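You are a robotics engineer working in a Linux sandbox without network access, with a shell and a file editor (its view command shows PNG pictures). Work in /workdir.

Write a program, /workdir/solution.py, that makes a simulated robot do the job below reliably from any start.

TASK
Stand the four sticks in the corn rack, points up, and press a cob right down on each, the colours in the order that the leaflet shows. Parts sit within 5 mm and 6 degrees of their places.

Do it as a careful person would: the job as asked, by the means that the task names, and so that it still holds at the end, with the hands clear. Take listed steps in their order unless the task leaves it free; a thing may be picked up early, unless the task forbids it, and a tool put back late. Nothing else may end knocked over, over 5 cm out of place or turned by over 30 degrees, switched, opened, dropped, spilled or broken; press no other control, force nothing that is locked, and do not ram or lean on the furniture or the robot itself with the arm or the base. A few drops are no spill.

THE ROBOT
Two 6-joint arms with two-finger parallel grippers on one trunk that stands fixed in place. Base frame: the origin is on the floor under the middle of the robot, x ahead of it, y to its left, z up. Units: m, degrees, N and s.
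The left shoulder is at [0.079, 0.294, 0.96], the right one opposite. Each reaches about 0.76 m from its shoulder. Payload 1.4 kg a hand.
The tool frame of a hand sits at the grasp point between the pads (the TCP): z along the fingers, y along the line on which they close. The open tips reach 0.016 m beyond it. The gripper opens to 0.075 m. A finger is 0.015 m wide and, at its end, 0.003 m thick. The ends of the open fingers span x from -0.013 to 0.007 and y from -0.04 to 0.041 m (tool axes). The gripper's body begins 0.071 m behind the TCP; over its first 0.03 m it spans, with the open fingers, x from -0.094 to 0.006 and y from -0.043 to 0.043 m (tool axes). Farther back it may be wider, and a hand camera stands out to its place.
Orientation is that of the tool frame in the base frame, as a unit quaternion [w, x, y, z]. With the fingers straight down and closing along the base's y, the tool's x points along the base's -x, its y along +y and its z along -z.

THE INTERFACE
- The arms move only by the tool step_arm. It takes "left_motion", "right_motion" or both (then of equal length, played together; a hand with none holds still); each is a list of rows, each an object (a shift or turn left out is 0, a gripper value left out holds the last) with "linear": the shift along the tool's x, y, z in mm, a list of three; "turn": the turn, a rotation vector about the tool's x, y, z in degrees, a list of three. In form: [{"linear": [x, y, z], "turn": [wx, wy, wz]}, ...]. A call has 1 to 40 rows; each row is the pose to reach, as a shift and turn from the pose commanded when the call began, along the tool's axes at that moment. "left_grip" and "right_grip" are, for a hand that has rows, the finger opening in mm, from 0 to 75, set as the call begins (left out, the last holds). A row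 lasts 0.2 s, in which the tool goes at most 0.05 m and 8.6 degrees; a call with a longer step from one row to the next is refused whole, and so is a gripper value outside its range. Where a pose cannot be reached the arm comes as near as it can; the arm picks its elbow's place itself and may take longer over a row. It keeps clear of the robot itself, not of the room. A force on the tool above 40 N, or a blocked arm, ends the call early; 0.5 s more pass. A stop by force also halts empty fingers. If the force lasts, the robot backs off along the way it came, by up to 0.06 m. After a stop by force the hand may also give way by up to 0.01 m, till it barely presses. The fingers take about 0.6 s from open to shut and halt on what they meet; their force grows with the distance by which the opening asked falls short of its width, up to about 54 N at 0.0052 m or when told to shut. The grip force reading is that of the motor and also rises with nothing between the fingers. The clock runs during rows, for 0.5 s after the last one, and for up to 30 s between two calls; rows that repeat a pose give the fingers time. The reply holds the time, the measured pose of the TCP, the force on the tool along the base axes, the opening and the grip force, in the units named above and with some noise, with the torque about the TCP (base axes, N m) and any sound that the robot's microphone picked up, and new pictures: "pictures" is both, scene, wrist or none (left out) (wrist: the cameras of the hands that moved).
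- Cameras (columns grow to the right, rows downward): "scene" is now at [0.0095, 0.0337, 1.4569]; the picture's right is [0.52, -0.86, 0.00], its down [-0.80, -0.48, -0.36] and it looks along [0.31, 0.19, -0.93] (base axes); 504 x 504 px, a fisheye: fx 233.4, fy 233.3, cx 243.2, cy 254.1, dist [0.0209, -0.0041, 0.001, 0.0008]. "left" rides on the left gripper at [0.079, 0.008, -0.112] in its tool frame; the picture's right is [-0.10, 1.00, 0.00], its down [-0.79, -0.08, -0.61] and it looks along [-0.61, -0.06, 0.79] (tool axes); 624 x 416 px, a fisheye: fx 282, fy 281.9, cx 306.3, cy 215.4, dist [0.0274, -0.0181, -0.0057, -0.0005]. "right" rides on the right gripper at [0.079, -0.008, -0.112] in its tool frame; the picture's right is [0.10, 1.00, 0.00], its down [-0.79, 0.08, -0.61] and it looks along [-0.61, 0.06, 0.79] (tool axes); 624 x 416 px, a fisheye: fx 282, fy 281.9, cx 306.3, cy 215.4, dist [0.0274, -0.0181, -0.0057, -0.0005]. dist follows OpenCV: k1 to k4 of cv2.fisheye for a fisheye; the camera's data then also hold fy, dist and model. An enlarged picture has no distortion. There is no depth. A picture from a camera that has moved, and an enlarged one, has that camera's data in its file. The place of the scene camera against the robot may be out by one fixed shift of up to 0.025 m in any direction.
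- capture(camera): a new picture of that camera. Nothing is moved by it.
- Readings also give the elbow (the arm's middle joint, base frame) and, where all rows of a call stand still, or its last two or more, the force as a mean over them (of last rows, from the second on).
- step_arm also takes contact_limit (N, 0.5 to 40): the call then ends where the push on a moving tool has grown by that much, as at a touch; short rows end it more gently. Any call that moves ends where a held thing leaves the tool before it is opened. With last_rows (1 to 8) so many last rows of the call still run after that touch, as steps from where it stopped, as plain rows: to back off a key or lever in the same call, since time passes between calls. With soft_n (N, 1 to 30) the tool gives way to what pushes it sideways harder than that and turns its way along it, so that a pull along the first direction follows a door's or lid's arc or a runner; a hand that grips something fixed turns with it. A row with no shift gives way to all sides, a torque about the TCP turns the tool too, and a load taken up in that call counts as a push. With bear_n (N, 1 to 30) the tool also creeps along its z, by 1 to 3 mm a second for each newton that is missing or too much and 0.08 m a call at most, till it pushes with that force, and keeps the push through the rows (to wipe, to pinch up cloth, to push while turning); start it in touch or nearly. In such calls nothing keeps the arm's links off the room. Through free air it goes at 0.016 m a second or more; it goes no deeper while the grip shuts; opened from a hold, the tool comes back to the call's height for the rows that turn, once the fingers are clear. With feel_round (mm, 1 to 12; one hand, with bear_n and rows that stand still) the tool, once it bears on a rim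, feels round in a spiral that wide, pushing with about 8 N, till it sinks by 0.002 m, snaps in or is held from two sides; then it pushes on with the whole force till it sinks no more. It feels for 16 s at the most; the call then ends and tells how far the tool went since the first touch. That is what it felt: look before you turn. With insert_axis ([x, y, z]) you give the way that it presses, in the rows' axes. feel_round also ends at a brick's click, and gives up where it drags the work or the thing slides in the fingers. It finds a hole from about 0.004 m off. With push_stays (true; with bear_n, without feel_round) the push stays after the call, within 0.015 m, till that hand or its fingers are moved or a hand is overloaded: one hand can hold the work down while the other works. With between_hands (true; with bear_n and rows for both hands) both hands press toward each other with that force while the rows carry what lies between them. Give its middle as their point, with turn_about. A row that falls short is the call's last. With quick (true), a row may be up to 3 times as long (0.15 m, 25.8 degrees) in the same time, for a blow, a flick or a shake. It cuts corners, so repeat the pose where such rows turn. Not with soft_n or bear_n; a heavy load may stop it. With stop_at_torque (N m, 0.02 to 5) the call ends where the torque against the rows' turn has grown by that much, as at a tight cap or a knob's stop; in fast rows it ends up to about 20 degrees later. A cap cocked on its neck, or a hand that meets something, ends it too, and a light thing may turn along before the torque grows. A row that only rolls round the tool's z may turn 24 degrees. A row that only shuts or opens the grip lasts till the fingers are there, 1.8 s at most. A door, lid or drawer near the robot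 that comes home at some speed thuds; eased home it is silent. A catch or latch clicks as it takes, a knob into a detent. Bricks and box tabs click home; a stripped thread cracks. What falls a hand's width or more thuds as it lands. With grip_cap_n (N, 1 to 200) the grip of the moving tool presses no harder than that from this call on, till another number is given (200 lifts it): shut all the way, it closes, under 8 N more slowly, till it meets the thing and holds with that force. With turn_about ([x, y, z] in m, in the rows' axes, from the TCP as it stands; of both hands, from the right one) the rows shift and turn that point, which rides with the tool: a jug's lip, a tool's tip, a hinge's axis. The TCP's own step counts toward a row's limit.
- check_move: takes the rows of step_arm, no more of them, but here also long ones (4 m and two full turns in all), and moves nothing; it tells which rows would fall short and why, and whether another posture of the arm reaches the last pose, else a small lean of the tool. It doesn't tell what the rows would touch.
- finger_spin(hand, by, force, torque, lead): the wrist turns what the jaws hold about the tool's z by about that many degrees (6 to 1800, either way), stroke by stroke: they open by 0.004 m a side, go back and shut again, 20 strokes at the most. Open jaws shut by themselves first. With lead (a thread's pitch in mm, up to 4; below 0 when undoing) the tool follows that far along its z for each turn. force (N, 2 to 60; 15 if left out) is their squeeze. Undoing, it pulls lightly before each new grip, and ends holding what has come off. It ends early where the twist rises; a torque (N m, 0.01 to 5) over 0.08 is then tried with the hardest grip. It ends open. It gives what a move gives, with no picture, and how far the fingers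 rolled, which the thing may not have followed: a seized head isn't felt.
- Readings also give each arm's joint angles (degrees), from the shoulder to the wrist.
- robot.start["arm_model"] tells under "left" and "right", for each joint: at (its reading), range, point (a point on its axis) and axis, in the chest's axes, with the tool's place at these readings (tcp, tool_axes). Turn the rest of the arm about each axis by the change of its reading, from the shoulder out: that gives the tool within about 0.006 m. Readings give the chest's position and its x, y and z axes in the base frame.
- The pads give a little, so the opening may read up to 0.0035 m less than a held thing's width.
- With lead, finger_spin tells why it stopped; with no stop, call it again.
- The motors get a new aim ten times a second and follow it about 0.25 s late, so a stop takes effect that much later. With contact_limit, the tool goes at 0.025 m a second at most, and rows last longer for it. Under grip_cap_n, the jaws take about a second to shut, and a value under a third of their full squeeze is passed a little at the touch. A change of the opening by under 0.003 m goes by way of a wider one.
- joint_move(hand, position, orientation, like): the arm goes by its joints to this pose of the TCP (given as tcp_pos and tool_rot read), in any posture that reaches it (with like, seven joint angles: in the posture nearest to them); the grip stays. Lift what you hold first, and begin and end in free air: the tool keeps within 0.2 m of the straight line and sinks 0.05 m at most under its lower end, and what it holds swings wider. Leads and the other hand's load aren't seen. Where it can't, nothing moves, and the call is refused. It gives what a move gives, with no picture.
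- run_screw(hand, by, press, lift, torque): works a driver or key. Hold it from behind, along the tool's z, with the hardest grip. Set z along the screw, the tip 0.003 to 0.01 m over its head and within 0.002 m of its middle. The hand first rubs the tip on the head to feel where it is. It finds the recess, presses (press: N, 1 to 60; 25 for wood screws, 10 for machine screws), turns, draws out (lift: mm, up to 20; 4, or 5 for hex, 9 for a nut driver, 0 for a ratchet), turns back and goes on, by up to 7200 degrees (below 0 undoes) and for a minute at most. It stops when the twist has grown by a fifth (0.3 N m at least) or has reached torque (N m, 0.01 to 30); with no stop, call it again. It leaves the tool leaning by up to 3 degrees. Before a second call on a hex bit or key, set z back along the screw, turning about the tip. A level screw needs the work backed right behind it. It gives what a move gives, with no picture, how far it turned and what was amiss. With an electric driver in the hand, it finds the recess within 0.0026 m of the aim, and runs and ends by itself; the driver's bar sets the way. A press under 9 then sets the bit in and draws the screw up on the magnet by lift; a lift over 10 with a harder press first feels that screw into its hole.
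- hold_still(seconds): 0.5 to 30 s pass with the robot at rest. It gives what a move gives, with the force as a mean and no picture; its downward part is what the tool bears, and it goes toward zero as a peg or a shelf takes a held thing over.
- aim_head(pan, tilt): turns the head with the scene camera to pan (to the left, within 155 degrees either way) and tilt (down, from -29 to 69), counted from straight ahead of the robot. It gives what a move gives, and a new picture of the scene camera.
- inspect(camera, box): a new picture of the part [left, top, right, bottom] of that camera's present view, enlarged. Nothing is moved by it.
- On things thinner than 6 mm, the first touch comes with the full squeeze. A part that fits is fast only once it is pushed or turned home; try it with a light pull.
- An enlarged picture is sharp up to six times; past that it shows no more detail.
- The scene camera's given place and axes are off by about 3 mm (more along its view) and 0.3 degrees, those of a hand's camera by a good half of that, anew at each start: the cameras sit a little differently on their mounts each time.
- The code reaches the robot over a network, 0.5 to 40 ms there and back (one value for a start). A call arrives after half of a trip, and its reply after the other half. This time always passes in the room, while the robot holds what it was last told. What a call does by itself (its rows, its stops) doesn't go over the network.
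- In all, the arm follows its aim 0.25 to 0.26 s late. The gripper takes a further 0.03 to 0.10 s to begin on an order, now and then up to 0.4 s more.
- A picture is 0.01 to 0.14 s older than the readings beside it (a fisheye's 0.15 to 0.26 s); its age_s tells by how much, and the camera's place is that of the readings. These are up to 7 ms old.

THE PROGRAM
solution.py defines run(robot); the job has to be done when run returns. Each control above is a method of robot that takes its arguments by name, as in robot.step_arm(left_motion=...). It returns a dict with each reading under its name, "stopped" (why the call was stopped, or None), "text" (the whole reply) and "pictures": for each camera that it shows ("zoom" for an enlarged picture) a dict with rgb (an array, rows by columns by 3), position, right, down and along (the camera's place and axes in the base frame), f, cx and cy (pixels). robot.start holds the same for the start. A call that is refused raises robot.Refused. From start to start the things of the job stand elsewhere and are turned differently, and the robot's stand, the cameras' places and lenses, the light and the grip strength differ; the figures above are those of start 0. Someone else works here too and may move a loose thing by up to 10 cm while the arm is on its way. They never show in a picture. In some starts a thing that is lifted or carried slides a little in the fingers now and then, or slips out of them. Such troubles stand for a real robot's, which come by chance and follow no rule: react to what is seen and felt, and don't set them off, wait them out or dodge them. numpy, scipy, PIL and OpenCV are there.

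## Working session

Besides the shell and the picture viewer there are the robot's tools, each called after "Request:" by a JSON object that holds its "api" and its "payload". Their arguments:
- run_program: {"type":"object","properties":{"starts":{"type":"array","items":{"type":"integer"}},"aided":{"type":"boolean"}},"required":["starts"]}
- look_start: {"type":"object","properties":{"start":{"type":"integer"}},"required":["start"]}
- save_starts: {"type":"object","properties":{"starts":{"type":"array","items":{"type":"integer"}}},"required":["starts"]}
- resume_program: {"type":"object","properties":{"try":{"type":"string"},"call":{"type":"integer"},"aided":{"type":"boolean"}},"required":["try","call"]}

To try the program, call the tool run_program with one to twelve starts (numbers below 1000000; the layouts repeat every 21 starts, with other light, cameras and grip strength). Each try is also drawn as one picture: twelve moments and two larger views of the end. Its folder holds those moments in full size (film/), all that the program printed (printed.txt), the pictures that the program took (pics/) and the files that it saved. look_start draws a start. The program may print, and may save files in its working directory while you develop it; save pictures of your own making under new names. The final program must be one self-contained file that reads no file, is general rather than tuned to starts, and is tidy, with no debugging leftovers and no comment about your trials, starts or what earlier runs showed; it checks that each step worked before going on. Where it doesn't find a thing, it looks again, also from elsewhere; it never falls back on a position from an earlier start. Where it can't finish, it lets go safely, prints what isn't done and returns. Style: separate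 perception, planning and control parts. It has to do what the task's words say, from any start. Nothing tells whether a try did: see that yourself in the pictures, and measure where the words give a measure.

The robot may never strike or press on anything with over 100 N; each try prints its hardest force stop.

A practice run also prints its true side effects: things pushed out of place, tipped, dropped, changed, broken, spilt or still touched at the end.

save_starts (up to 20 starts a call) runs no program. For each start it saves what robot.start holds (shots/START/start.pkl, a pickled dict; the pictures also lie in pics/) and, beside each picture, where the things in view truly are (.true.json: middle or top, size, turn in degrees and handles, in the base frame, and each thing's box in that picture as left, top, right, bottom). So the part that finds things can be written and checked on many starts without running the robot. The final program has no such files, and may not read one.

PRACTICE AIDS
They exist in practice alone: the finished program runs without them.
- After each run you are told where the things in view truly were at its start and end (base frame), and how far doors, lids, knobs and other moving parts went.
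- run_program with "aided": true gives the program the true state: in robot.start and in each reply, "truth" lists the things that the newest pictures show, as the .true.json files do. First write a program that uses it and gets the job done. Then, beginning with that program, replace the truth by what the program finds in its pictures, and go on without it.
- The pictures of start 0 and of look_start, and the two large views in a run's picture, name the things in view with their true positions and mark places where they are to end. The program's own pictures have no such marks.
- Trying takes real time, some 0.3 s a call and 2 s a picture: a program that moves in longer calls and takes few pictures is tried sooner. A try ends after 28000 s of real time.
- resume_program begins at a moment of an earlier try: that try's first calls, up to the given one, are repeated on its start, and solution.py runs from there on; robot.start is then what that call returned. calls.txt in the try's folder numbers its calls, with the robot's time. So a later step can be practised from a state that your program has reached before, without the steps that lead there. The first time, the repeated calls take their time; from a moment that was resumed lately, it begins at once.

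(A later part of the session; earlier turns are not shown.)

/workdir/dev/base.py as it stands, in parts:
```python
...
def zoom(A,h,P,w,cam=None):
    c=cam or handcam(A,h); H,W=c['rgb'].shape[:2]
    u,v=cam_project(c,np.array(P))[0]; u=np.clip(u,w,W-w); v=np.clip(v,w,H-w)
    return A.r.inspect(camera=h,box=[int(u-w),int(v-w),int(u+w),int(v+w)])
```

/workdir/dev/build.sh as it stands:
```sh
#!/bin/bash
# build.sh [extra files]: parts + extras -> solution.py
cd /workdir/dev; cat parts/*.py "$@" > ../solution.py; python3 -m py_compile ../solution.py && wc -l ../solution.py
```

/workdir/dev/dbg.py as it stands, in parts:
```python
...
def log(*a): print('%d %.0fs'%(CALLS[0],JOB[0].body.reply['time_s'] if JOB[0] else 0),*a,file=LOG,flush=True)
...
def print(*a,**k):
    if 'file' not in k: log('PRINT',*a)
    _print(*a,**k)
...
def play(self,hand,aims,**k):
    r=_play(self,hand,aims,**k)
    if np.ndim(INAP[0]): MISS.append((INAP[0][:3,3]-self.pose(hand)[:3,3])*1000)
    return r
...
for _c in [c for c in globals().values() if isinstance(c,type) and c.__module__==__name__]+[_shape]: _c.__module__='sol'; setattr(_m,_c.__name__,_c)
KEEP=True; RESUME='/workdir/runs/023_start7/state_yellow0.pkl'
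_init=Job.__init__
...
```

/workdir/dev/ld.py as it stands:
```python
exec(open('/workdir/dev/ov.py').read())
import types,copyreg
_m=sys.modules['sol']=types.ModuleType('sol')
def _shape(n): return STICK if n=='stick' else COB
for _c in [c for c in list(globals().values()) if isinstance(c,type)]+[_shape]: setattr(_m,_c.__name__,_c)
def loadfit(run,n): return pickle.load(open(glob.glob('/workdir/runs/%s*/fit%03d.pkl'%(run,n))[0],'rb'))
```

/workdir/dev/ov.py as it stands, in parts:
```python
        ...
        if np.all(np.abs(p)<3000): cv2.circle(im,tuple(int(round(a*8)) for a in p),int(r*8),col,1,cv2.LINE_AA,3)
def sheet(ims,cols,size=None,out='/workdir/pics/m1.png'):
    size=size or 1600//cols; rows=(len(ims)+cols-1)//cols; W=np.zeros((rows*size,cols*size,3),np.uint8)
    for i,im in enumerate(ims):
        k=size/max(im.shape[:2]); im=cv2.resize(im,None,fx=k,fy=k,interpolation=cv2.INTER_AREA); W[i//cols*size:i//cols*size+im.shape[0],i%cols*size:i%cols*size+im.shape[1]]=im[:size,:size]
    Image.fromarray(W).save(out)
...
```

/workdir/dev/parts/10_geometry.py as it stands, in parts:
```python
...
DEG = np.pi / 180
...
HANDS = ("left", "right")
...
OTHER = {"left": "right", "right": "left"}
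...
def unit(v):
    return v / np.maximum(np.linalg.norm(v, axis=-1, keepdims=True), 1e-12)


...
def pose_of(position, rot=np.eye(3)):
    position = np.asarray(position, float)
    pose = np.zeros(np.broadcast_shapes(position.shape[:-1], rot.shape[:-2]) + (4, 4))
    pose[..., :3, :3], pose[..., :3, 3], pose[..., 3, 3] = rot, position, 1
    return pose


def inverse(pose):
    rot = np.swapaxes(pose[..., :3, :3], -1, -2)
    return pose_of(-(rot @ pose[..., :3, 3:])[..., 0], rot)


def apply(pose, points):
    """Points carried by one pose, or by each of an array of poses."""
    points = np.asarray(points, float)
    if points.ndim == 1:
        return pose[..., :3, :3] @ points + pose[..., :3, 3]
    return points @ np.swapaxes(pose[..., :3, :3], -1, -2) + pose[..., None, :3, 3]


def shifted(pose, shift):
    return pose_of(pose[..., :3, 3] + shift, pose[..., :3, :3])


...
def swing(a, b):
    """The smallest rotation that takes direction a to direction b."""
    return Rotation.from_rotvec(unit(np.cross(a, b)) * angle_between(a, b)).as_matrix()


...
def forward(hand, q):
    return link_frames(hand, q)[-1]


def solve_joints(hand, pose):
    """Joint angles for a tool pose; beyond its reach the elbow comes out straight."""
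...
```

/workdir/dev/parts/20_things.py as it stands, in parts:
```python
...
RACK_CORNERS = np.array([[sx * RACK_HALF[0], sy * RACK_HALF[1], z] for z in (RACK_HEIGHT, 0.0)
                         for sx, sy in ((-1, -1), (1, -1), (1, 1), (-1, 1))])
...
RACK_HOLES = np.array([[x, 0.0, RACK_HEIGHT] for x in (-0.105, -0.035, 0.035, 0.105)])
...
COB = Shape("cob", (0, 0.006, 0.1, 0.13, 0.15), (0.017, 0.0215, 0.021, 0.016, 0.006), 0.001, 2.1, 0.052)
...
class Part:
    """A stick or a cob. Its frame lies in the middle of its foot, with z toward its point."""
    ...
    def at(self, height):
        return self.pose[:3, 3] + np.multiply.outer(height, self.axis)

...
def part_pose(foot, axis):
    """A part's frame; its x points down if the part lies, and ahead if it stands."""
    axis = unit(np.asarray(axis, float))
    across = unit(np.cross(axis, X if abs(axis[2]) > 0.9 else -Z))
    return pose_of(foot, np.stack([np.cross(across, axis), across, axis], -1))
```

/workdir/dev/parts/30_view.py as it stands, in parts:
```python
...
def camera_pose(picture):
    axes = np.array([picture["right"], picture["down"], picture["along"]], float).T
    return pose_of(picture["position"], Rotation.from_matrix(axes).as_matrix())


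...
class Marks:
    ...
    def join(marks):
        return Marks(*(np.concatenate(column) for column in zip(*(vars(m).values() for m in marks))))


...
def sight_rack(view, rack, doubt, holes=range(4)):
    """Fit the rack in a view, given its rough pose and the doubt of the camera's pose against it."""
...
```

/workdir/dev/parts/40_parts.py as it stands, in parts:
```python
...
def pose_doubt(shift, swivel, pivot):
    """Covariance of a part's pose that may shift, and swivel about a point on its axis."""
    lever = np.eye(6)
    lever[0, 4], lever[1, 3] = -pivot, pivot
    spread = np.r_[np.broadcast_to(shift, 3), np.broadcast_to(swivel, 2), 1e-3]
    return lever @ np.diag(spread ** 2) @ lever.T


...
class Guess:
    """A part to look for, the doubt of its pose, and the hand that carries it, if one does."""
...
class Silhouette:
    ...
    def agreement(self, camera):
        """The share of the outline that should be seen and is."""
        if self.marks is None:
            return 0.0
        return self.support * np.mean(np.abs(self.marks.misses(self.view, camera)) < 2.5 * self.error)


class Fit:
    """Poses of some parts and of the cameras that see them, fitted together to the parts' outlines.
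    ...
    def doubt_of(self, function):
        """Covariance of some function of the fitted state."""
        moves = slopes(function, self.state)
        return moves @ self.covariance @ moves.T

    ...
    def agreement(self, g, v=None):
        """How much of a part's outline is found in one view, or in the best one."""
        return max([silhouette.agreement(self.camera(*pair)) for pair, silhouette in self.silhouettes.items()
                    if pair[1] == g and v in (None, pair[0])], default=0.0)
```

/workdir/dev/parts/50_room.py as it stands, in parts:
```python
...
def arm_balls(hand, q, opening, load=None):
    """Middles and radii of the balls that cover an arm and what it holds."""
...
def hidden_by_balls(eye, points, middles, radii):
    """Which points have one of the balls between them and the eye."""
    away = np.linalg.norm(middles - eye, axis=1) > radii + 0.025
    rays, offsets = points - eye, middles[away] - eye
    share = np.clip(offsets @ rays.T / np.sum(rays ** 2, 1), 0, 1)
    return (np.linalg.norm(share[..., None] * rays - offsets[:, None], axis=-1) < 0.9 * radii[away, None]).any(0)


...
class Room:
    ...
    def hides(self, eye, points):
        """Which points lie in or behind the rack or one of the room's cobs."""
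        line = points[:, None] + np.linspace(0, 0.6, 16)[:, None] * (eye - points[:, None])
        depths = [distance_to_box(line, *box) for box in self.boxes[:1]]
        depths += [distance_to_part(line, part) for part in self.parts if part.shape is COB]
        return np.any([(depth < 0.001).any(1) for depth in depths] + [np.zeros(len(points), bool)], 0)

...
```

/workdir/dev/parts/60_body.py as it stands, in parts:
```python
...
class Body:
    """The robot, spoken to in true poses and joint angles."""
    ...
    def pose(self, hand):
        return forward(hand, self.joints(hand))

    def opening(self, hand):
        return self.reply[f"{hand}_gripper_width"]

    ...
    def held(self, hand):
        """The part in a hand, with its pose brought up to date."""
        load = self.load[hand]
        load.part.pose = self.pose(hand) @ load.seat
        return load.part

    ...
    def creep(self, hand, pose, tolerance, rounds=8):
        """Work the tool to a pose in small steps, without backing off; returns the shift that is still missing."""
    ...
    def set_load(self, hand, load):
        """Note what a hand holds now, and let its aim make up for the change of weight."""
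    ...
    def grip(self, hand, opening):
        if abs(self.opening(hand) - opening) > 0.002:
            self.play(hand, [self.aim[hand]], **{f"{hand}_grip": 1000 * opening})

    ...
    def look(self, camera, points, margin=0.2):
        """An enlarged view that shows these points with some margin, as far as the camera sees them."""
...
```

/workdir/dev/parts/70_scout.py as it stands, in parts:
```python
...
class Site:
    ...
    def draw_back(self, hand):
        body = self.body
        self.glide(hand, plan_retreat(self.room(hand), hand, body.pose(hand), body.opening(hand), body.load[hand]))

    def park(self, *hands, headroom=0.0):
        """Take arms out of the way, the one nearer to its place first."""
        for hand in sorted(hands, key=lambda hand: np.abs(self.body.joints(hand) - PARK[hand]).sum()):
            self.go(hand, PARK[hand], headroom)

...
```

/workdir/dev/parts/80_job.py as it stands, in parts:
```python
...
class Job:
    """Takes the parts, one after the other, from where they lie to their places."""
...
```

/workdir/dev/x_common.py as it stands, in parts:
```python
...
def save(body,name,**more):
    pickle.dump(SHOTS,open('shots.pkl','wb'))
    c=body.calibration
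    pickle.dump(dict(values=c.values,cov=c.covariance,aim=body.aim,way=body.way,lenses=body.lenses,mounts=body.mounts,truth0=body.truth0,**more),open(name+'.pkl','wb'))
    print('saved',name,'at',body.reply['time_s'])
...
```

View /workdir/runs/025_start7/film.png

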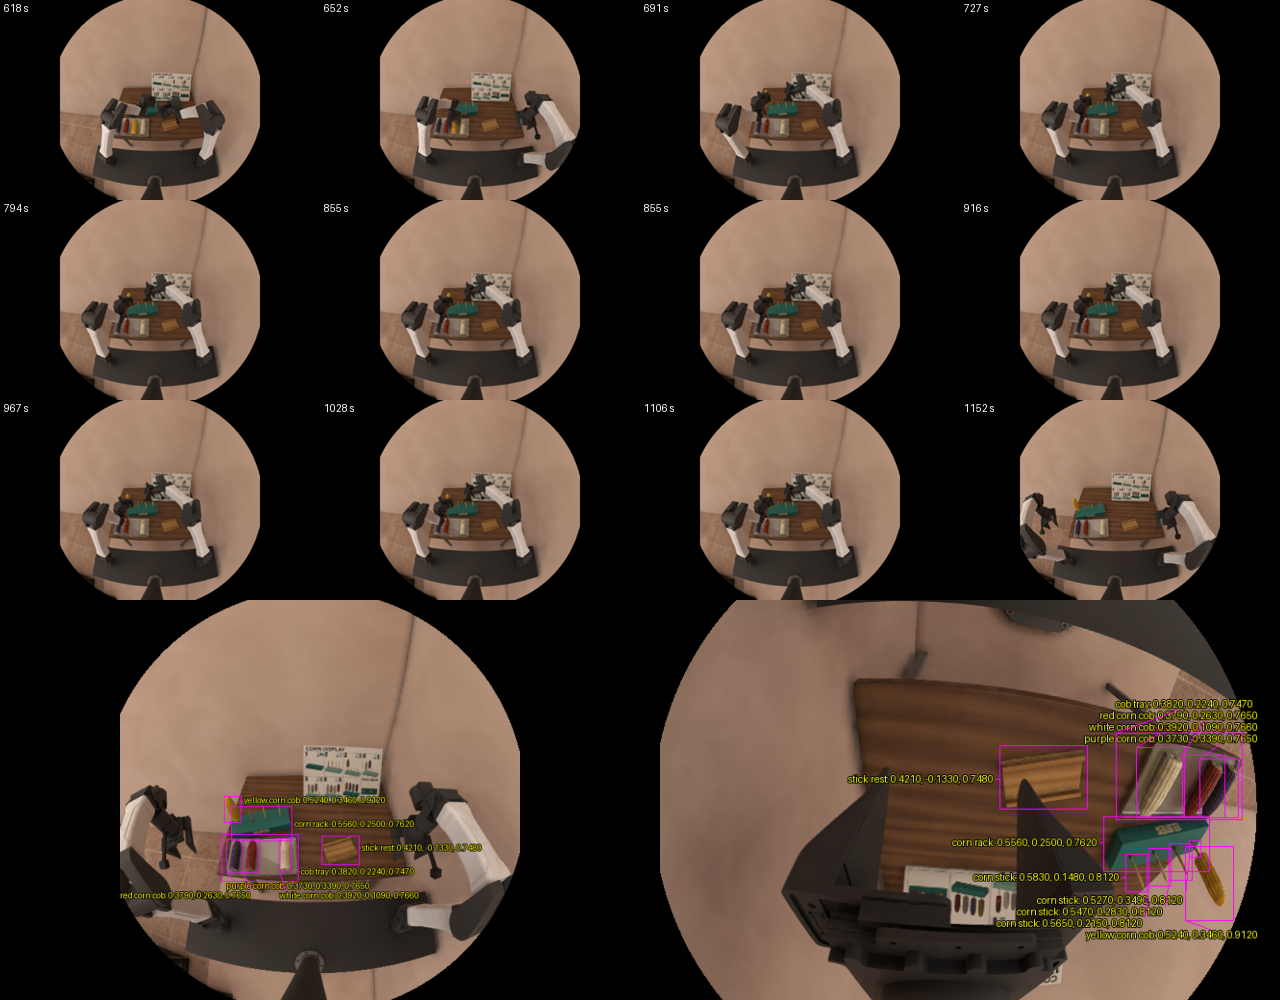

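```bash
cd /workdir/dev; cat ov.py lib.py | head -60; cat > t_lean.py <<'E'
exec(open('/workdir/dev/ld.py').read())
np.set_printoptions(precision=1,suppress=True,linewidth=200)
ims=[]
for n in range(1,6):
    V,t,rack,arms,room=pickle.load(open('/workdir/runs/025_start7/lean%02d.pkl'%n,'rb'))
    def hidden(view,part,points):
        h=replace(room,parts=[p for p in room.parts if np.linalg.norm(p.middle-part.middle)>0.03]).hides(view.eye,points)
        for hand,(q,o) in arms.items(): h|=hidden_by_balls(view.eye,points,*arm_balls(hand,q,o))
        return h
    hole=apply(rack,RACK_HOLES[0])
    t0=time.time()
    S=[sight_rack(v,rack,v.doubt,[]) for v in V]
    anchors={k:replace(s.marks,points=apply(rack,s.marks.points)) for k,s in enumerate(S) if s}
    cob=Part(COB,part_pose(hole+COB.seat*Z,Z),'yellow')
    out=[]
    for sel in ([0,1,2],[1,2],[0,1],[2],[1]):
        f=Fit([V[k] for k in sel],[Guess(cob,pose_doubt([0.0007,0.0007,0.001],2*DEG,-0.071))],hidden,{i:anchors[k] for i,k in enumerate(sel) if k in anchors})
        m=lambda s=None:apply(f.part_pose(0,s),0.075*Z)-cob.middle
        out.append('%s %s±%s %s'%(sel,m()*1000,np.sqrt(np.diag(f.doubt_of(m)))[:2]*1000,np.array([f.agreement(0,v) for v in range(len(sel))])))
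    print(n,t,[s is not None and len(s.marks.points) for s in S],'%.1fs'%(time.time()-t0)); print('   '+'\n   '.join(out))
    if n in(2,5): ims+=[cv2.resize(v.raw.astype(np.uint8),(480,480)) for v in V]
Image.fromarray(np.concatenate([np.concatenate(ims[:3],1),np.concatenate(ims[3:],1)])).save('/workdir/pics/m1.png')
print(hole, [v.raw.shape for v in V])
E
python3 t_lean.py
```

```text
exec(open('/workdir/dev/lib.py').read())
def mkview(s):
    v=View(s['camera'],s['pic'],s['joints']); v.pose=s['pose']; v.doubt=s['doubt']; return v
def draw_pts(im,px,col,r=1):
    for p in px:
        if np.all(np.abs(p)<3000): cv2.circle(im,tuple(int(round(a*8)) for a in p),int(r*8),col,1,cv2.LINE_AA,3)
def sheet(ims,cols,size=None,out='/workdir/pics/m1.png'):
    size=size or 1600//cols; rows=(len(ims)+cols-1)//cols; W=np.zeros((rows*size,cols*size,3),np.uint8)
    for i,im in enumerate(ims):
        k=size/max(im.shape[:2]); im=cv2.resize(im,None,fx=k,fy=k,interpolation=cv2.INTER_AREA); W[i//cols*size:i//cols*size+im.shape[0],i%cols*size:i%cols*size+im.shape[1]]=im[:size,:size]
    Image.fromarray(W).save(out)
def show_fit(fit,v,label=''):
    view=fit.views[v]; im=view.raw.astype(np.uint8).copy()
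    for g,G in enumerate(fit.guesses):
        c0=inverse(G.part.pose)@view.pose; draw_pts(im,view.project(outline(view,G.part.shape,c0,60)[0],c0),(0,128,255),0.7)
        c=fit.camera(v,g); draw_pts(im,view.project(outline(view,G.part.shape,c,120)[0],c),(255,0,255),0.7)
        S=fit.silhouettes.get((v,g))
        if S: draw_pts(im,S.marks.pixels,(0,255,0),0.5)
        label+=' %.2f'%fit.agreement(g,v)
    cv2.putText(im,label,(5,25),0,0.8,(0,255,255),2); return im
import glob,pickle,time,json,sys,os
from PIL import Image
for f in sorted(glob.glob('/workdir/dev/parts/*.py')): exec(compile(open(f).read(),f,'exec'))
np.set_printoptions(precision=2,suppress=True,linewidth=200)
def loadpic(f):
    j=json.load(open(f.replace('.png','.json'))); j['rgb']=np.array(Image.open(f).convert('RGB')); return j
1 (array([ 3. , -0.4,  0. ]), 1) [58, 54, 257] 5.2s
   [0, 1, 2] [ 3.9 -0.3  0. ]±[0.5 0.5] [1.  0.9 0.8]
   [1, 2] [ 4.2  0.4 -0.1]±[0.6 0.5] [0.9 0.9]
   [0, 1] [ 3.9 -0.3  0. ]±[0.7 0.7] [1.  0.9]
   [2] [4.  0.4 0.2]±[1.2 0.7] [0.9]
   [1] [ 3.8 -2.   0. ]±[0.8 2.7] [0.9]
2 (array([ 5. , -5.4,  0. ]), 3) [60, 52, 254] 4.9s
   [0, 1, 2] [ 5.9 -4.5 -0.1]±[0.5 0.4] [1.  0.9 0.8]
   [1, 2] [ 6.2 -4.2 -0.2]±[0.6 0.5] [0.9 0.8]
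   [0, 1] [ 5.7 -4.8 -0.2]±[0.7 0.6] [1.  0.9]
   [2] [ 6.  -4.2  0.1]±[1.2 0.7] [0.8]
   [1] [ 5.8 -5.  -0.3]±[0.8 2.7] [0.9]
3 (array([-4. ,  0.6,  0. ]), 2) [49, 53, 251] 4.8s
   [0, 1, 2] [-3.4  0.2  0.1]±[0.6 0.4] [1.  1.  0.7]
   [1, 2] [-3.2  0.5 -0. ]±[0.6 0.6] [0.9 0.8]
   [0, 1] [-3.5  0.1  0.1]±[0.7 0.5] [1.  0.9]
   [2] [-2.8  0.9  0. ]±[1.3 0.7] [0.8]
   [1] [-3.3 -1.5  0. ]±[0.8 2.6] [1.]
4 (array([ 3. , -5.4,  0. ]), 2) [60, 54, 254] 6.1s
   [0, 1, 2] [ 3.7 -4.8 -0. ]±[0.5 0.4] [1.  0.9 0.8]
   [1, 2] [ 3.9 -4.6 -0.1]±[0.6 0.6] [0.9 0.8]
   [0, 1] [ 3.6 -5.  -0. ]±[0.7 0.6] [1.  0.9]
   [2] [ 3.9 -4.5  0.1]±[1.2 0.7] [0.8]
   [1] [ 3.7 -5.5 -0.2]±[0.8 2.7] [0.9]
5 (array([ 3. , -5.4,  0. ]), 2) [False, 55, 258] 4.7s
   [0, 1, 2] [ 3.8 -5.4 -0.2]±[0.6 0.6] [1.  0.9 1. ]
   [1, 2] [ 4.1 -4.8 -0.2]±[0.7 0.7] [0.9 1. ]
   [0, 1] [ 3.6 -6.3 -0.2]±[0.8 1.1] [1.  0.9]
   [2] [ 4.3 -4.5  0.1]±[1.8 1. ] [1.]
   [1] [ 3.7 -4.1 -0.5]±[0.8 2.8] [0.9]
[0.6 0.2 0.8] [(624, 624, 3), (624, 624, 3), (504, 504, 3)]
```

```bash
cd /workdir/dev; cat > exp1.py <<'E'

_push=Body.push
def push(body,hand,force,point):
    _push(body,hand,force,point); R=body.robot; job=JOB[0]; site=job.site; np.set_printoptions(precision=1); N=[0]
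    cob=body.held(hand); body.set_load(hand,None); hole=site.hole(0); goal=Part(COB,part_pose(hole+COB.seat*Z,Z),'yellow'); cob.pose=goal.pose; site.placed[COB,0]=cob
    def truth():
        t=[t for t in R.truth if t['name'].startswith('yellow')][0]
        return (np.array(t['centre'])-[0.5703,0.2282,0.912])*1000,t['tilt']
    def measure(tag,cams=('scene',)):
        pts=np.r_[apply(site.rack,RACK_CORNERS),[hole+0.2*Z]]
        V=[body.look(c,pts,margin=0.05) for c in cams]
        S=[sight_rack(v,site.rack,v.doubt,[]) for v in V]
        f=Fit(V,[Guess(goal,pose_doubt([0.0007,0.0007,0.001],2*DEG,-0.071))],site.hidden,{k:replace(s.marks,points=apply(site.rack,s.marks.points)) for k,s in enumerate(S) if s})
        m=(apply(f.part_pose(0),0.075*Z)-goal.middle)*[1,1,0]; log(tag,m*1000,'%.1f'%(np.linalg.norm(m)*1000),'truth',*truth(),'w %.4f F %.1f'%(body.opening(hand),body.reply[hand+'_grasp_force'])); return m
    def sway(shift):
        pivot=goal.at(-0.09); rot=swing(goal.middle-pivot,goal.middle+shift-pivot)
        body.creep(hand,shifted(pose_of(pivot,rot)@pose_of(-pivot)@body.pose(hand),-0.0007*Z),0.0006)
    cams=(OTHER[hand],'scene')
    def trial(u,cap):
        log('TRIAL',u*10,cap)
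        body.play(hand,[body.aim[hand]]*2,**{hand+'_grip':0.0},grip_cap_n=cap)
        m=measure('shut',cams); sway(-0.0085*u-m); m=measure('far',cams)
        for k in range(3):
            sway((0.0034 if k==0 else 0.0037)*u-m); m=measure('over',cams)
            if m@u>0.003: break
        body.grip(hand,0.064); measure('OPEN',cams)
    side=unit(body.pose(hand)[:3,1]*[1,1,0]); ahead=np.cross(side,Z)
    trial(ahead,2.0); trial(side,2.0); trial(ahead,1.0); trial(-side,1.0); trial(-ahead,2.0); trial(ahead,4.0); trial(side,4.0)
    site.draw_back(hand); measure('back'); site.park(*HANDS); measure('parked')
    raise SystemExit
Body.push=push
E
./build.sh dbg.py exp1.py
```

```text
2267 ../solution.py
```

Request:
{"api": "resume_program", "payload": {"try": "023_start7", "call": 336, "aided": true}}

```text
start 7: the program ran to its end; ended at 944 s after 264 calls; force stops 0; side effects: none; picture: runs/026_start7/film.png
truly, at the start (base frame, m): corn rack middle [0.582, 0.124, 0.762], turned -84.0 degrees; corn stick middle [0.408, -0.084, 0.759], turned -72.0 degrees; corn stick middle [0.419, -0.116, 0.759], turned -72.0 degrees; corn stick middle [0.429, -0.149, 0.759], turned -72.0 degrees; corn stick middle [0.439, -0.181, 0.759], turned -72.0 degrees; yellow corn cob middle [0.396, 0.182, 0.765], turned -89.0 degrees; purple corn cob middle [0.394, 0.336, 0.765], turned -89.0 degrees; white corn cob middle [0.397, 0.105, 0.765], turned -89.0 degrees; red corn cob middle [0.395, 0.259, 0.765], turned -89.0 degrees; cob tray middle [0.395, 0.221, 0.747], turned -89.0 degrees; stick rest middle [0.421, -0.133, 0.748], turned -72.0 degrees
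truly, at the end (base frame, m): corn rack middle [0.582, 0.124, 0.762], turned -84.0 degrees; corn stick middle [0.571, 0.23, 0.812], turned -32.0 degrees; corn stick middle [0.578, 0.159, 0.812], turned 6.0 degrees; corn stick middle [0.586, 0.089, 0.812], turned -2.0 degrees; corn stick middle [0.592, 0.02, 0.812], turned -22.0 degrees; yellow corn cob middle [0.57, 0.233, 0.912], turned -96.0 degrees; purple corn cob middle [0.394, 0.336, 0.765], turned -89.0 degrees; white corn cob middle [0.397, 0.105, 0.765], turned -89.0 degrees; red corn cob middle [0.395, 0.259, 0.765], turned -89.0 degrees; stick rest middle [0.421, -0.133, 0.748], turned -72.0 degrees; cob tray middle [0.395, 0.221, 0.747], turned -89.0 degrees
```

```bash
cd /workdir/runs/026_start7; grep -v "fit0\|creep" log.txt | cut -c1-150 | tail -62; cat printed.txt | tail
```

```text
336 620s supply yellow 0
339 629s   find yellow -> [[390, 186, 760]]
339 629s pick left yellow cob .
347 649s   approach left [-1.   1.   0.5] [-0.5  0.3  0.1]
348 651s   feed left . -> [-0.8  0.5 -1.3] F [0.5 0.7 0.8]
350 653s   close_on left yellow cob -> 0.0432
354 656s set_in left 0 . .
360 671s   take_aim left 0 . . -> offset [-0.3 -4.1 14.9] tilt 1.6 doubt 4.64 grip [ 0.7 -0.8 89.9] truth [0.572, 0.224, 0.967] tilt 1
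362 678s   approach left [-0.8 -2.2  0.6] [0.4 0.4 0.1]
367 681s   take_aim left 0 . . -> offset [ 0.  -0.4 11.8] tilt 0.3 doubt 0.56 grip [ 0.6 -0.7 90. ] truth [0.57, 0.229, 0.963] tilt 0
369 693s   approach left [ 0.3 -0.4  2.3] [-0.4 -0.6  0.1]
374 695s   take_aim left 0 . . -> offset [0.9 0.1 5.9] tilt 0.2 doubt 0.55 grip [ 0.2 -0.6 89.8] truth [0.571, 0.23, 0.957] tilt 1
378 713s   approach left [-0.7  0.1 -2.9] [1.  0.5 0.8] [ 0.4 -0.1  1.9] [-1.4  1.9 -0.8]
379 715s   feed left . -> [-0.3 -2.5 -1.4] F [ 0.1 -0.9  0.2]
379 715s   enter left . -> True
380 717s   feed left . -> [ 0.1 -0.7 -1.7] F [-0.5  0.2  1.6]
381 717s   SOUND: ['heard: snap']
382 722s   push left . . -> [559.8 236.4 926.8]
383 723s TRIAL [ 9.9 -1.   0. ] 2.0
387 725s shut [-1.7  1.4 -0. ] 2.2 truth [-1.3  1.8  0. ] 1 w 0.0437 F 5.7
394 731s far [-8.   1.7 -0. ] 8.1 truth [-8.3  2.8 -1. ] 4 w 0.0437 F 6.1
403 738s over [ 3.4  0.1 -0. ] 3.4 truth [ 2.7 -0.2  0. ] 1 w 0.0437 F 6.1
407 742s OPEN [ 3.6 -3.2 -0. ] 4.8 truth [ 3.7 -3.2  0. ] 2 w 0.0638 F 0.0
407 742s TRIAL [1.  9.9 0. ] 2.0
411 748s shut [3.8 0.  0. ] 3.8 truth [ 3.7 -0.2  0. ] 1 w 0.0440 F 6.4
419 754s far [-1.3 -7.7 -0. ] 7.8 truth [-1.3 -8.2 -1. ] 3 w 0.0440 F 6.1
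430 763s over [ 0.7 -0.5  0. ] 0.9 truth [0.7 0.8 0. ] 0 w 0.0437 F 5.1
435 767s over [-0.1  2.6  0. ] 2.6 truth [-0.3  3.8  0. ] 1 w 0.0437 F 5.1
444 774s over [0. 4. 0.] 4.0 truth [-0.3  4.8  0. ] 2 w 0.0437 F 5.7
448 778s OPEN [0.2 4.1 0. ] 4.1 truth [0.7 5.8 0. ] 2 w 0.0640 F 0.1
448 778s TRIAL [ 9.9 -1.   0. ] 1.0
452 784s shut [ 0.1  4.4 -0. ] 4.4 truth [0.7 5.8 0. ] 2 w 0.0439 F 5.6
463 800s far [-8.4  1.7 -0. ] 8.6 truth [-8.3  2.8 -1. ] 4 w 0.0439 F 5.0
470 807s over [ 3.7 -0.9  0. ] 3.8 truth [3.7 0.8 0. ] 1 w 0.0439 F 5.1
474 811s OPEN [ 4.1 -0.3  0. ] 4.1 truth [3.7 0.8 0. ] 1 w 0.0640 F 0.0
474 811s TRIAL [-1.  -9.9 -0. ] 1.0
478 817s shut [3.9 2.  0. ] 4.4 truth [3.7 1.8 0. ] 1 w 0.0443 F 5.1
484 824s far [ 0.8  5.5 -0. ] 5.6 truth [0.7 6.8 0. ] 2 w 0.0443 F 5.4
495 838s over [ 0.2 -2.3  0. ] 2.3 truth [-0.3 -0.2  0. ] 1 w 0.0443 F 5.0
501 845s over [-0.3 -4.   0. ] 4.0 truth [-0.3 -2.2  0. ] 1 w 0.0443 F 5.3
505 849s OPEN [-1.7 -5.7 -0. ] 6.0 truth [-1.3 -5.2  0. ] 3 w 0.0638 F 0.0
505 849s TRIAL [-9.9  1.  -0. ] 2.0
509 855s shut [-2.  -3.2 -0. ] 3.8 truth [-2.3 -1.2  0. ] 1 w 0.0439 F 6.0
517 862s far [ 8.9 -0.7 -0. ] 8.9 truth [ 8.7 -1.2 -1. ] 3 w 0.0439 F 5.1
524 867s over [-3.3 -0.1  0. ] 3.3 truth [-3.3  1.8  0. ] 2 w 0.0439 F 4.9
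528 871s OPEN [-3.7 -0.  -0. ] 3.7 truth [-4.3  0.8  0. ] 2 w 0.0640 F 0.0
528 871s TRIAL [ 9.9 -1.   0. ] 4.0
532 877s shut [-4.1  3.9 -0. ] 5.6 truth [-4.3  4.8  0. ] 3 w 0.0442 F 5.3
542 885s far [-8.5  1.  -0. ] 8.6 truth [-8.3  2.8  0. ] 4 w 0.0442 F 5.7
553 894s over [ 3.9 -0.2 -0. ] 3.9 truth [ 3.7 -0.2  0. ] 1 w 0.0442 F 5.6
557 898s OPEN [ 5.2 -3.1 -0. ] 6.1 truth [ 4.7 -3.2  0. ] 2 w 0.0638 F 0.1
557 898s TRIAL [1.  9.9 0. ] 4.0
561 903s shut [ 4.9 -0.3 -0. ] 4.9 truth [ 4.7 -0.2  0. ] 2 w 0.0428 F 6.3
572 912s far [-0.9 -7.7 -0. ] 7.8 truth [-1.3 -8.2 -1. ] 3 w 0.0427 F 5.6
582 920s over [ 0.8 -1.  -0. ] 1.3 truth [ 0.7 -0.2  0. ] 0 w 0.0424 F 5.4
591 927s over [-0.2  3.7 -0. ] 3.7 truth [-0.3  4.8  0. ] 2 w 0.0424 F 5.1
595 930s OPEN [-0.1  3.9 -0. ] 3.9 truth [-0.3  4.8  0. ] 2 w 0.0645 F 0.1
597 934s back [-0.4  4.4  0. ] 4.4 truth [-0.3  4.8  0. ] 2 w 0.0645 F 0.0
600 944s parked [-0.3  4.7  0. ] 4.7 truth [-0.3  4.8  0. ] 2 w 0.0645 F 0.1
```

```bash
cd /workdir/dev; python3 - <<'E'
s=open('exp1.py').read()
a=s.index("    def sway(shift)"); b=s.index("    site.draw_back(hand)")
s=s[:a]+'''    cams=(hand,OTHER[hand],'scene')
    home=body.pose(hand); home=shifted(home,(JOB[0].last.home-body.pose(hand)[:3,3]-home[:3,:3]@seat[:3,3])*[1,1,0])
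    ratio=(inverse(seat)[2,3]+0.09)/0.165
    def trial(u,cap,m,aim):
        log('TRIAL',u*10,cap,aim)
        body.play(hand,[body.aim[hand]]*2,**{hand+'_grip':0.0},grip_cap_n=cap)
        here=body.pose(hand); mid=shifted(home,((here[:3,3]-home[:3,3])@u-ratio*(m@u))*u) if m is not None else home
        body.creep(hand,shifted(mid,-0.008*ratio*u-0.0007*Z),0.001)
        body.creep(hand,shifted(mid,aim*ratio*u-0.0014*Z),0.0006)
        R.inspect(camera='scene',box=[200,130,330,260]); log('held',*truth())
        body.grip(hand,0.064); return measure('OPEN',cams)
    side=unit(body.pose(hand)[:3,1]*[1,1,0]); ahead=np.cross(side,Z)
    m=None
    for u,cap,aim in [(ahead,1.5,.003),(ahead,1.5,.003),(-ahead,1.5,.003),(ahead,1,.003),(-ahead,1,.003),(ahead,3,.003),(-ahead,3,.003),(ahead,1.5,.0022),(-ahead,1.5,.0022),(ahead,200,.003),(-ahead,200,.003)]: m=trial(u,cap,m,aim)
'''+s[b:]
s=s.replace("cob=body.held(hand);","seat=body.load[hand].seat; cob=body.held(hand);")
s+='''
_enter=Job.enter
def enter(self,hand,aim): self.last=aim; return _enter(self,hand,aim)
Job.enter=enter
'''
open('exp1.py','w').write(s)
E
sed -i 's/KEEP=True/KEEP=False/' dbg.py; ./build.sh dbg.py exp1.py
```

```text
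2271 ../solution.py
```

Request:
{"api": "resume_program", "payload": {"try": "023_start7", "call": 336, "aided": true}}

```text
start 7: the program ran to its end; ended at 930 s after 259 calls; force stops 0; side effects: none; picture: runs/027_start7/film.png
truly, at the start (base frame, m): corn rack middle [0.582, 0.124, 0.762], turned -84.0 degrees; corn stick middle [0.408, -0.084, 0.759], turned -72.0 degrees; corn stick middle [0.419, -0.116, 0.759], turned -72.0 degrees; corn stick middle [0.429, -0.149, 0.759], turned -72.0 degrees; corn stick middle [0.439, -0.181, 0.759], turned -72.0 degrees; yellow corn cob middle [0.396, 0.182, 0.765], turned -89.0 degrees; purple corn cob middle [0.394, 0.336, 0.765], turned -89.0 degrees; white corn cob middle [0.397, 0.105, 0.765], turned -89.0 degrees; red corn cob middle [0.395, 0.259, 0.765], turned -89.0 degrees; cob tray middle [0.395, 0.221, 0.747], turned -89.0 degrees; stick rest middle [0.421, -0.133, 0.748], turned -72.0 degrees
truly, at the end (base frame, m): corn rack middle [0.582, 0.126, 0.762], turned -84.0 degrees; corn stick middle [0.574, 0.229, 0.812], turned -15.0 degrees; corn stick middle [0.579, 0.16, 0.812], turned 5.0 degrees; corn stick middle [0.586, 0.09, 0.812], turned -2.0 degrees; corn stick middle [0.592, 0.021, 0.812], turned -23.0 degrees; yellow corn cob middle [0.579, 0.226, 0.912], turned -78.0 degrees; purple corn cob middle [0.394, 0.336, 0.765], turned -89.0 degrees; white corn cob middle [0.397, 0.105, 0.765], turned -89.0 degrees; red corn cob middle [0.395, 0.259, 0.765], turned -89.0 degrees; stick rest middle [0.421, -0.133, 0.748], turned -72.0 degrees; cob tray middle [0.395, 0.221, 0.747], turned -89.0 degrees
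```

```bash
cd /workdir/runs/027_start7; grep -v "fit0\|creep" log.txt | cut -c1-150 | tail -40; cat printed.txt | tail
```

```text
380 715s   enter left . -> True
381 717s   feed left . -> [ 0.5 -1.  -1.8] F [ 0.5  0.6 -0.1]
382 717s   SOUND: ['heard: snap']
383 722s   push left . . -> [560.  236.2 927. ]
384 723s TRIAL [10. -1.  0.] 1.5 0.003
397 732s held [4.7 1.8 0. ] 2
403 735s OPEN [4.3 1.2 0. ] 4.5 truth [4.7 1.8 0. ] 2 w 0.0639 F 0.1
403 735s TRIAL [10. -1.  0.] 1.5 0.003
407 742s held [-13.3   4.8   0. ] 5
413 745s OPEN [5.5 5.2 0. ] 7.5 truth [2.7 6.8 0. ] 3 w 0.0639 F 0.0
413 745s TRIAL [-10.   1.  -0.] 1.5 0.003
431 761s held [-4.3  3.8  0. ] 1
437 764s OPEN [-1.6  2.8  0. ] 3.3 truth [-4.3  3.8  0. ] 1 w 0.0632 F 0.0
437 764s TRIAL [10. -1.  0.] 1 0.003
441 773s   STOPPED: stopped in row 1 (left hand): the held thing left the tool; the commanded pose is now the measured one
450 781s held [14.7 -4.2 -1. ] 6
456 784s OPEN [ 5.3 -4.7 -0. ] 7.1 truth [ 5.7 -3.2  0. ] 3 w 0.0632 F 0.1
456 784s TRIAL [-10.   1.  -0.] 1 0.003
473 806s held [ 8.7 -2.2  0. ] 3
479 809s OPEN [ 6.7 -4.3 -0. ] 8.0 truth [ 8.7 -2.2  0. ] 3 w 0.0643 F 0.1
479 809s TRIAL [10. -1.  0.] 3 0.003
491 825s held [ 8.7 -2.2  0. ] 3
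497 828s OPEN [ 6.8 -4.2 -0. ] 8.0 truth [ 8.7 -2.2  0. ] 3 w 0.0637 F 0.1
497 828s TRIAL [-10.   1.  -0.] 3 0.003
509 843s held [ 8.7 -2.2  0. ] 3
515 846s OPEN [ 6.8 -4.  -0. ] 7.9 truth [ 8.7 -2.2  0. ] 3 w 0.0641 F 0.0
515 846s TRIAL [10. -1.  0.] 1.5 0.0022
527 862s held [ 8.7 -2.2  0. ] 3
533 865s OPEN [ 6.9 -4.1 -0. ] 8.0 truth [ 8.7 -2.2  0. ] 3 w 0.0645 F 0.0
533 865s TRIAL [-10.   1.  -0.] 1.5 0.0022
546 881s held [ 8.7 -2.2  0. ] 3
552 885s OPEN [ 6.9 -4.  -0. ] 8.0 truth [ 8.7 -2.2  0. ] 3 w 0.0639 F 0.0
552 885s TRIAL [10. -1.  0.] 200 0.003
568 900s held [ 8.7 -2.2  0. ] 3
574 903s OPEN [ 6.9 -4.1 -0. ] 8.0 truth [ 8.7 -2.2  0. ] 3 w 0.0640 F 0.0
574 903s TRIAL [-10.   1.  -0.] 200 0.003
584 913s held [ 8.7 -2.2  0. ] 3
590 916s OPEN [ 6.9 -4.  -0. ] 8.0 truth [ 8.7 -2.2  0. ] 3 w 0.0640 F 0.0
592 920s back [ 6.6 -4.7  0. ] 8.0 truth [ 8.7 -2.2  0. ] 3 w 0.0640 F 0.0
595 930s parked [ 7.2 -3.7  0. ] 8.1 truth [ 8.7 -2.2  0. ] 3 w 0.0640 F 0.1
```

```bash
cd /workdir/runs/027_start7; grep -v "fit0" log.txt | cut -c1-150 | sed -n 20,52p; ls pics | sed -n 25,34p
```

```text
384 723s TRIAL [10. -1.  0.] 1.5 0.003
388 726s   creep left . . -> [ 0.3  0.2 -0.3] F [1.5 0.6 4.1]
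396 732s   creep left . . -> [-0.6  0.3 -0.6] F [-1.1 -0.1  2. ]
397 732s held [4.7 1.8 0. ] 2
403 735s OPEN [4.3 1.2 0. ] 4.5 truth [4.7 1.8 0. ] 2 w 0.0639 F 0.1
403 735s TRIAL [10. -1.  0.] 1.5 0.003
406 742s   creep left . . -> [ 4.3 -0.4 22.1] F [ 5.2 -1.3 -5.5]
406 742s   creep left . . -> [16.2 -1.6 21.4] F [ 5.2 -1.3 -5.5]
407 742s held [-13.3   4.8   0. ] 5
413 745s OPEN [5.5 5.2 0. ] 7.5 truth [2.7 6.8 0. ] 3 w 0.0639 F 0.0
413 745s TRIAL [-10.   1.  -0.] 1.5 0.003
422 756s   creep left . . -> [-1.  -0.5 -1.3] F [-2.9  1.1  2.5]
430 761s   creep left . . -> [ 0.1  0.2 -1.3] F [1.2 1.2 2.6]
431 761s held [-4.3  3.8  0. ] 1
437 764s OPEN [-1.6  2.8  0. ] 3.3 truth [-4.3  3.8  0. ] 1 w 0.0632 F 0.0
437 764s TRIAL [10. -1.  0.] 1 0.003
441 773s   STOPPED: stopped in row 1 (left hand): the held thing left the tool; the commanded pose is now the measured one
441 775s   creep left . . -> [ 1.6 -0.5 -1. ] F [ 1.9 -0.1 -2.4]
449 781s   creep left . . -> [-1.3  0.1 -0.7] F [-2.2  0.8  0.7]
450 781s held [14.7 -4.2 -1. ] 6
456 784s OPEN [ 5.3 -4.7 -0. ] 7.1 truth [ 5.7 -3.2  0. ] 3 w 0.0632 F 0.1
456 784s TRIAL [-10.   1.  -0.] 1 0.003
464 800s   creep left . . -> [ 0.5 -0.7  0. ] F [-0.7 -0.3 -3. ]
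472 806s   creep left . . -> [ 1.5 -0.2  2.7] F [-0.9  0.3 -0.6]
473 806s held [ 8.7 -2.2  0. ] 3
479 809s OPEN [ 6.7 -4.3 -0. ] 8.0 truth [ 8.7 -2.2  0. ] 3 w 0.0643 F 0.1
479 809s TRIAL [10. -1.  0.] 3 0.003
482 819s   creep left . . -> [-0.1 -0.5  0.1] F [ 2.8 -1.1 -2.1]
490 825s   creep left . . -> [-0.6  0.1  0.5] F [ 0.7 -0.3 -0.3]
491 825s held [ 8.7 -2.2  0. ] 3
497 828s OPEN [ 6.8 -4.2 -0. ] 8.0 truth [ 8.7 -2.2  0. ] 3 w 0.0637 F 0.1
497 828s TRIAL [-10.   1.  -0.] 3 0.003
501 838s   creep left . . -> [ 0.8 -0.2  0.4] F [ 0.4 -0.5 -4.2]
450_zoom.json
450_zoom.png
452_zoom.json
452_zoom.png
453_zoom.json
453_zoom.png
457_zoom.json
457_zoom.png
460_zoom.json
460_zoom.png
```

```bash
cd /workdir/runs/027_start7; sed -n 380,412p calls.txt | tr '\n' ';'; ls; ls pics | tr '\n' ' ' | cut -c1-900; cat printed.txt
```

```text
380 714.7 s step_arm;381 717.0 s step_arm;382 720.4 s step_arm;383 721.9 s step_arm;384 722.6 s step_arm;385 723.5 s step_arm;386 724.3 s step_arm;387 725.0 s step_arm;388 725.7 s step_arm;389 726.5 s step_arm;390 727.2 s step_arm;391 727.9 s step_arm;392 728.6 s step_arm;393 729.4 s step_arm;394 730.1 s step_arm;395 730.8 s step_arm;396 731.5 s step_arm;397 731.5 s inspect;398 732.5 s step_arm;399 733.5 s hold_still;400 733.5 s inspect;401 734.6 s hold_still;402 734.6 s inspect;403 734.8 s inspect;404 739.8 s step_arm;405 741.0 s step_arm;406 741.8 s step_arm;407 741.8 s inspect;408 742.7 s step_arm;409 743.8 s hold_still;410 743.8 s inspect;411 744.9 s hold_still;412 744.9 s inspect;calls.txt
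film
film.png
fit001.jpg
fit002.jpg
fit003.jpg
fit004.jpg
fit005.jpg
fit006.jpg
fit007.jpg
fit008.jpg
fit009.jpg
fit010.jpg
fit011.jpg
fit012.jpg
fit013.jpg
fit014.jpg
fit015.jpg
fit016.jpg
fit017.jpg
fit018.jpg
fit019.jpg
log.txt
pics
printed.txt
solution.py
state_yellow0.pkl
386_zoom.json 386_zoom.png 390_zoom.json 390_zoom.png 402_zoom.json 402_zoom.png 406_zoom.json 406_zoom.png 408_zoom.json 408_zoom.png 413_zoom.json 413_zoom.png 415_zoom.json 415_zoom.png 416_zoom.json 416_zoom.png 421_zoom.json 421_zoom.png 423_zoom.json 423_zoom.png 424_zoom.json 424_zoom.png 447_zoom.json 447_zoom.png 450_zoom.json 450_zoom.png 452_zoom.json 452_zoom.png 453_zoom.json 453_zoom.png 457_zoom.json 457_zoom.png 460_zoom.json 460_zoom.png 462_zoom.json 462_zoom.png 463_zoom.json 463_zoom.png 481_zoom.json 481_zoom.png 484_zoom.json 484_zoom.png 486_zoom.json 486_zoom.png 487_zoom.json 487_zoom.png 501_zoom.json 501_zoom.png 504_zoom.json 504_zoom.png 506_zoom.json 506_zoom.png 507_zoom.json 507_zoom.png 524_zoom.json 524_zoom.png 527_zoom.json 527_zoom.png 529_zoom.json 529_zoom.png 530_zoom.json 530_zoom.png 543_zoom.json 543_zoom.png 546_zoom.json 546_zoom.png 548_zoom.
```

```bash
cd /workdir/runs/027_start7; grep -n "fit0" log.txt | cut -c1-200 | sed -n 6,10p; python3 -c "
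from PIL import Image
import numpy as np
ims=[np.array(Image.open('fit%03d.jpg'%n)) for n in (7,8,11)]
Image.fromarray(np.concatenate(ims)).resize((1170,1170)).save('/workdir/pics/m1.png')"
```

```text
18:375 696s     fit006 ['l', 'r', 's'] stick agree 1.00 0.96 0.82 moved [-0.   0.3  0.2  0.2 -0.2 -0. ] yellow cob agree 0.99 0.96 0.84 moved [ 0.  -0.1  0.1 -0.   0.  -0.1] views [-2.8 -1.1 -0.2  0.1
30:403 735s     fit007 ['l*', 'r*', 's*'] yellow cob agree 0.98 0.86 0.68 moved [ 2.   0.7  0.3 -0.4  1.8  0. ] views [-1.3 -0.7  0.2 -0.2 -0.2 -0.3] [ 0.1 -0.6 -1.6  0.1  0.  -0.1] [-1.6 -1.1  1.3 -0
36:413 745s     fit008 ['l*', 'r*', 's*'] yellow cob agree 1.00 0.96 0.70 moved [ 2.6  2.6  0.2 -1.9  2.2  0. ] views [-0.2 -2.8  1.  -0.  -0.4 -0.4] [-0.5 -0.5 -2.   0.3 -0.5 -0. ] [-4.9 -1.   1.8 -0
42:437 764s     fit009 ['l*', 'r*', 's*'] yellow cob agree 1.00 0.96 0.78 moved [-0.9  1.5  0.4 -1.1 -0.6  0. ] views [ 0.9 -2.1  1.9 -0.2 -0.5 -0.5] [-0.6 -0.5 -1.5  0.3 -0.6  0.1] [-4.2 -0.9  1.8 -0
49:456 784s     fit010 ['l*', 'r*', 's*'] yellow cob agree 0.98 0.91 0.93 moved [ 2.3 -2.2 -0.   1.9  2.3  0. ] views [-2.1 -2.2 -0.3 -0.3 -0.2 -0.4] [ 0.4 -0.7 -2.2  0.1  0.1 -0.2] [ 1.4 -0.9  1.8 -0
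```

View /workdir/pics/m1.png

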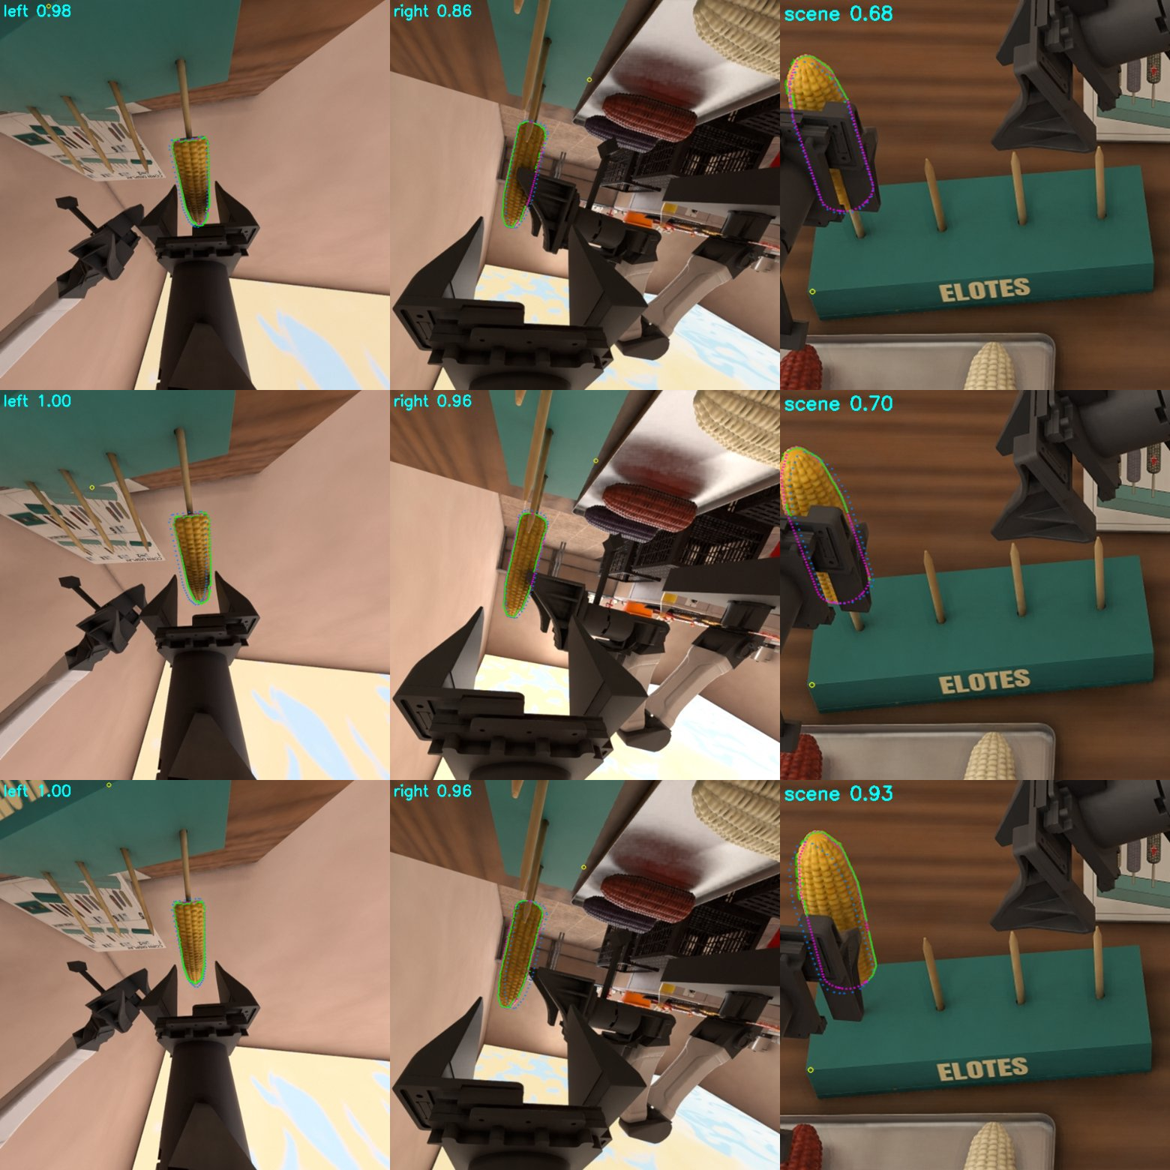

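```bash
cd /workdir/dev; python3 - <<'E'
exec(open('ld.py').read())
np.set_printoptions(precision=1,suppress=True)
V,t,rack,arms,room=pickle.load(open('/workdir/runs/025_start7/lean01.pkl','rb'))
print({h:a[0]/DEG for h,a in arms.items()}, V[0].joints/DEG)
mount=inverse(forward('left',V[0].joints))@V[0].read_pose
for f in sorted(glob.glob('/workdir/runs/027_start7/pics/*zoom.json'))[:34]:
    j=json.load(open(f)); p=camera_pose(j)
    if p[1,3]>0.2 and p[2,3]<1.2:
        T=p@inverse(mount); print(f[-14:],T[:3,3]*1000,solve_joints('left',T)/DEG)
print(pickle.load(open('/workdir/shots/7/start.pkl','rb'))['arm_model']['left'])
E
```

```text
{'left': array([ -8.4,  27.6,  45.3, -71.2,   2.7,   0.8]), 'right': array([ 27.1,  53.3, -40.5,  28.7,  53.8, -43.9])} [ -8.3  27.5  45.4 -74.2   1.1   0.5]
/406_zoom.json [564.4 226.7 995.2] [ -8.7  16.   43.7 -61.2   1.5  -0.2]
/413_zoom.json [562.8 231.1 991. ] [ -7.9  17.4  45.1 -65.5   0.5  -0.6]
/421_zoom.json [562.3 231.1 985.5] [ -8.   18.5  45.6 -67.4   0.8  -0.5]
/450_zoom.json [563.8 231.  917.9] [ -8.   29.6  46.1 -74.4   0.9  -0.6]
/460_zoom.json [546.5 232.3 931.3] [ -8.2  27.3  51.  -80.3   0.9  -0.8]
/484_zoom.json [537.8 233.1 932.4] [ -8.3  25.9  53.1 -80.9   1.2  -0.6]
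/504_zoom.json [539.5 236.3 926.6] [ -8.2  26.2  52.6 -79.5   1.9  -0.7]
/527_zoom.json [527.5 234.2 934.1] [ -8.3  24.7  55.7 -82.8   1.1  -0.7]
/546_zoom.json [524.  234.9 935.7] [ -8.3  24.3  56.7 -83.8   1.   -0.7]
{'at': [12.78, 8.57, 0.0, 90.06, 80.91, 90.34, 12.68], 'range': [[-148.0, 173.0], [-88.0, 118.0], [0.0, 0.0], [2.0, 175.0], [-88.0, 88.0], [2.0, 178.0], [-118.0, 118.0]], 'point': [[0.06, 0.3, -0.0409], [0.0795, 0.2955, 0.0], [0.0795, 0.2955, 0.0], [0.1179, 0.2868, 0.2611], [0.3629, 0.2313, 0.2836], [0.402, 0.2224, 0.2099], [0.3638, 0.2313, 0.1743]], 'axis': [[0.0, 0.0, -1.0], [0.2213, 0.9752, 0.0], [0.0, 0.0, 0.0], [0.2213, 0.9752, 0.0], [0.2213, 0.9752, 0.0], [0.9752, -0.2213, 0.0079], [-0.009, -0.004, 1.0]], 'slides': [False, False, False, False, False, False, False], 'tcp': [0.321, 0.2319, 0.0429], 'tool_axes': [[-1.0, 0.0018, -0.009], [0.0018, 1.0, 0.004], [0.009, 0.004, -1.0]]}
```

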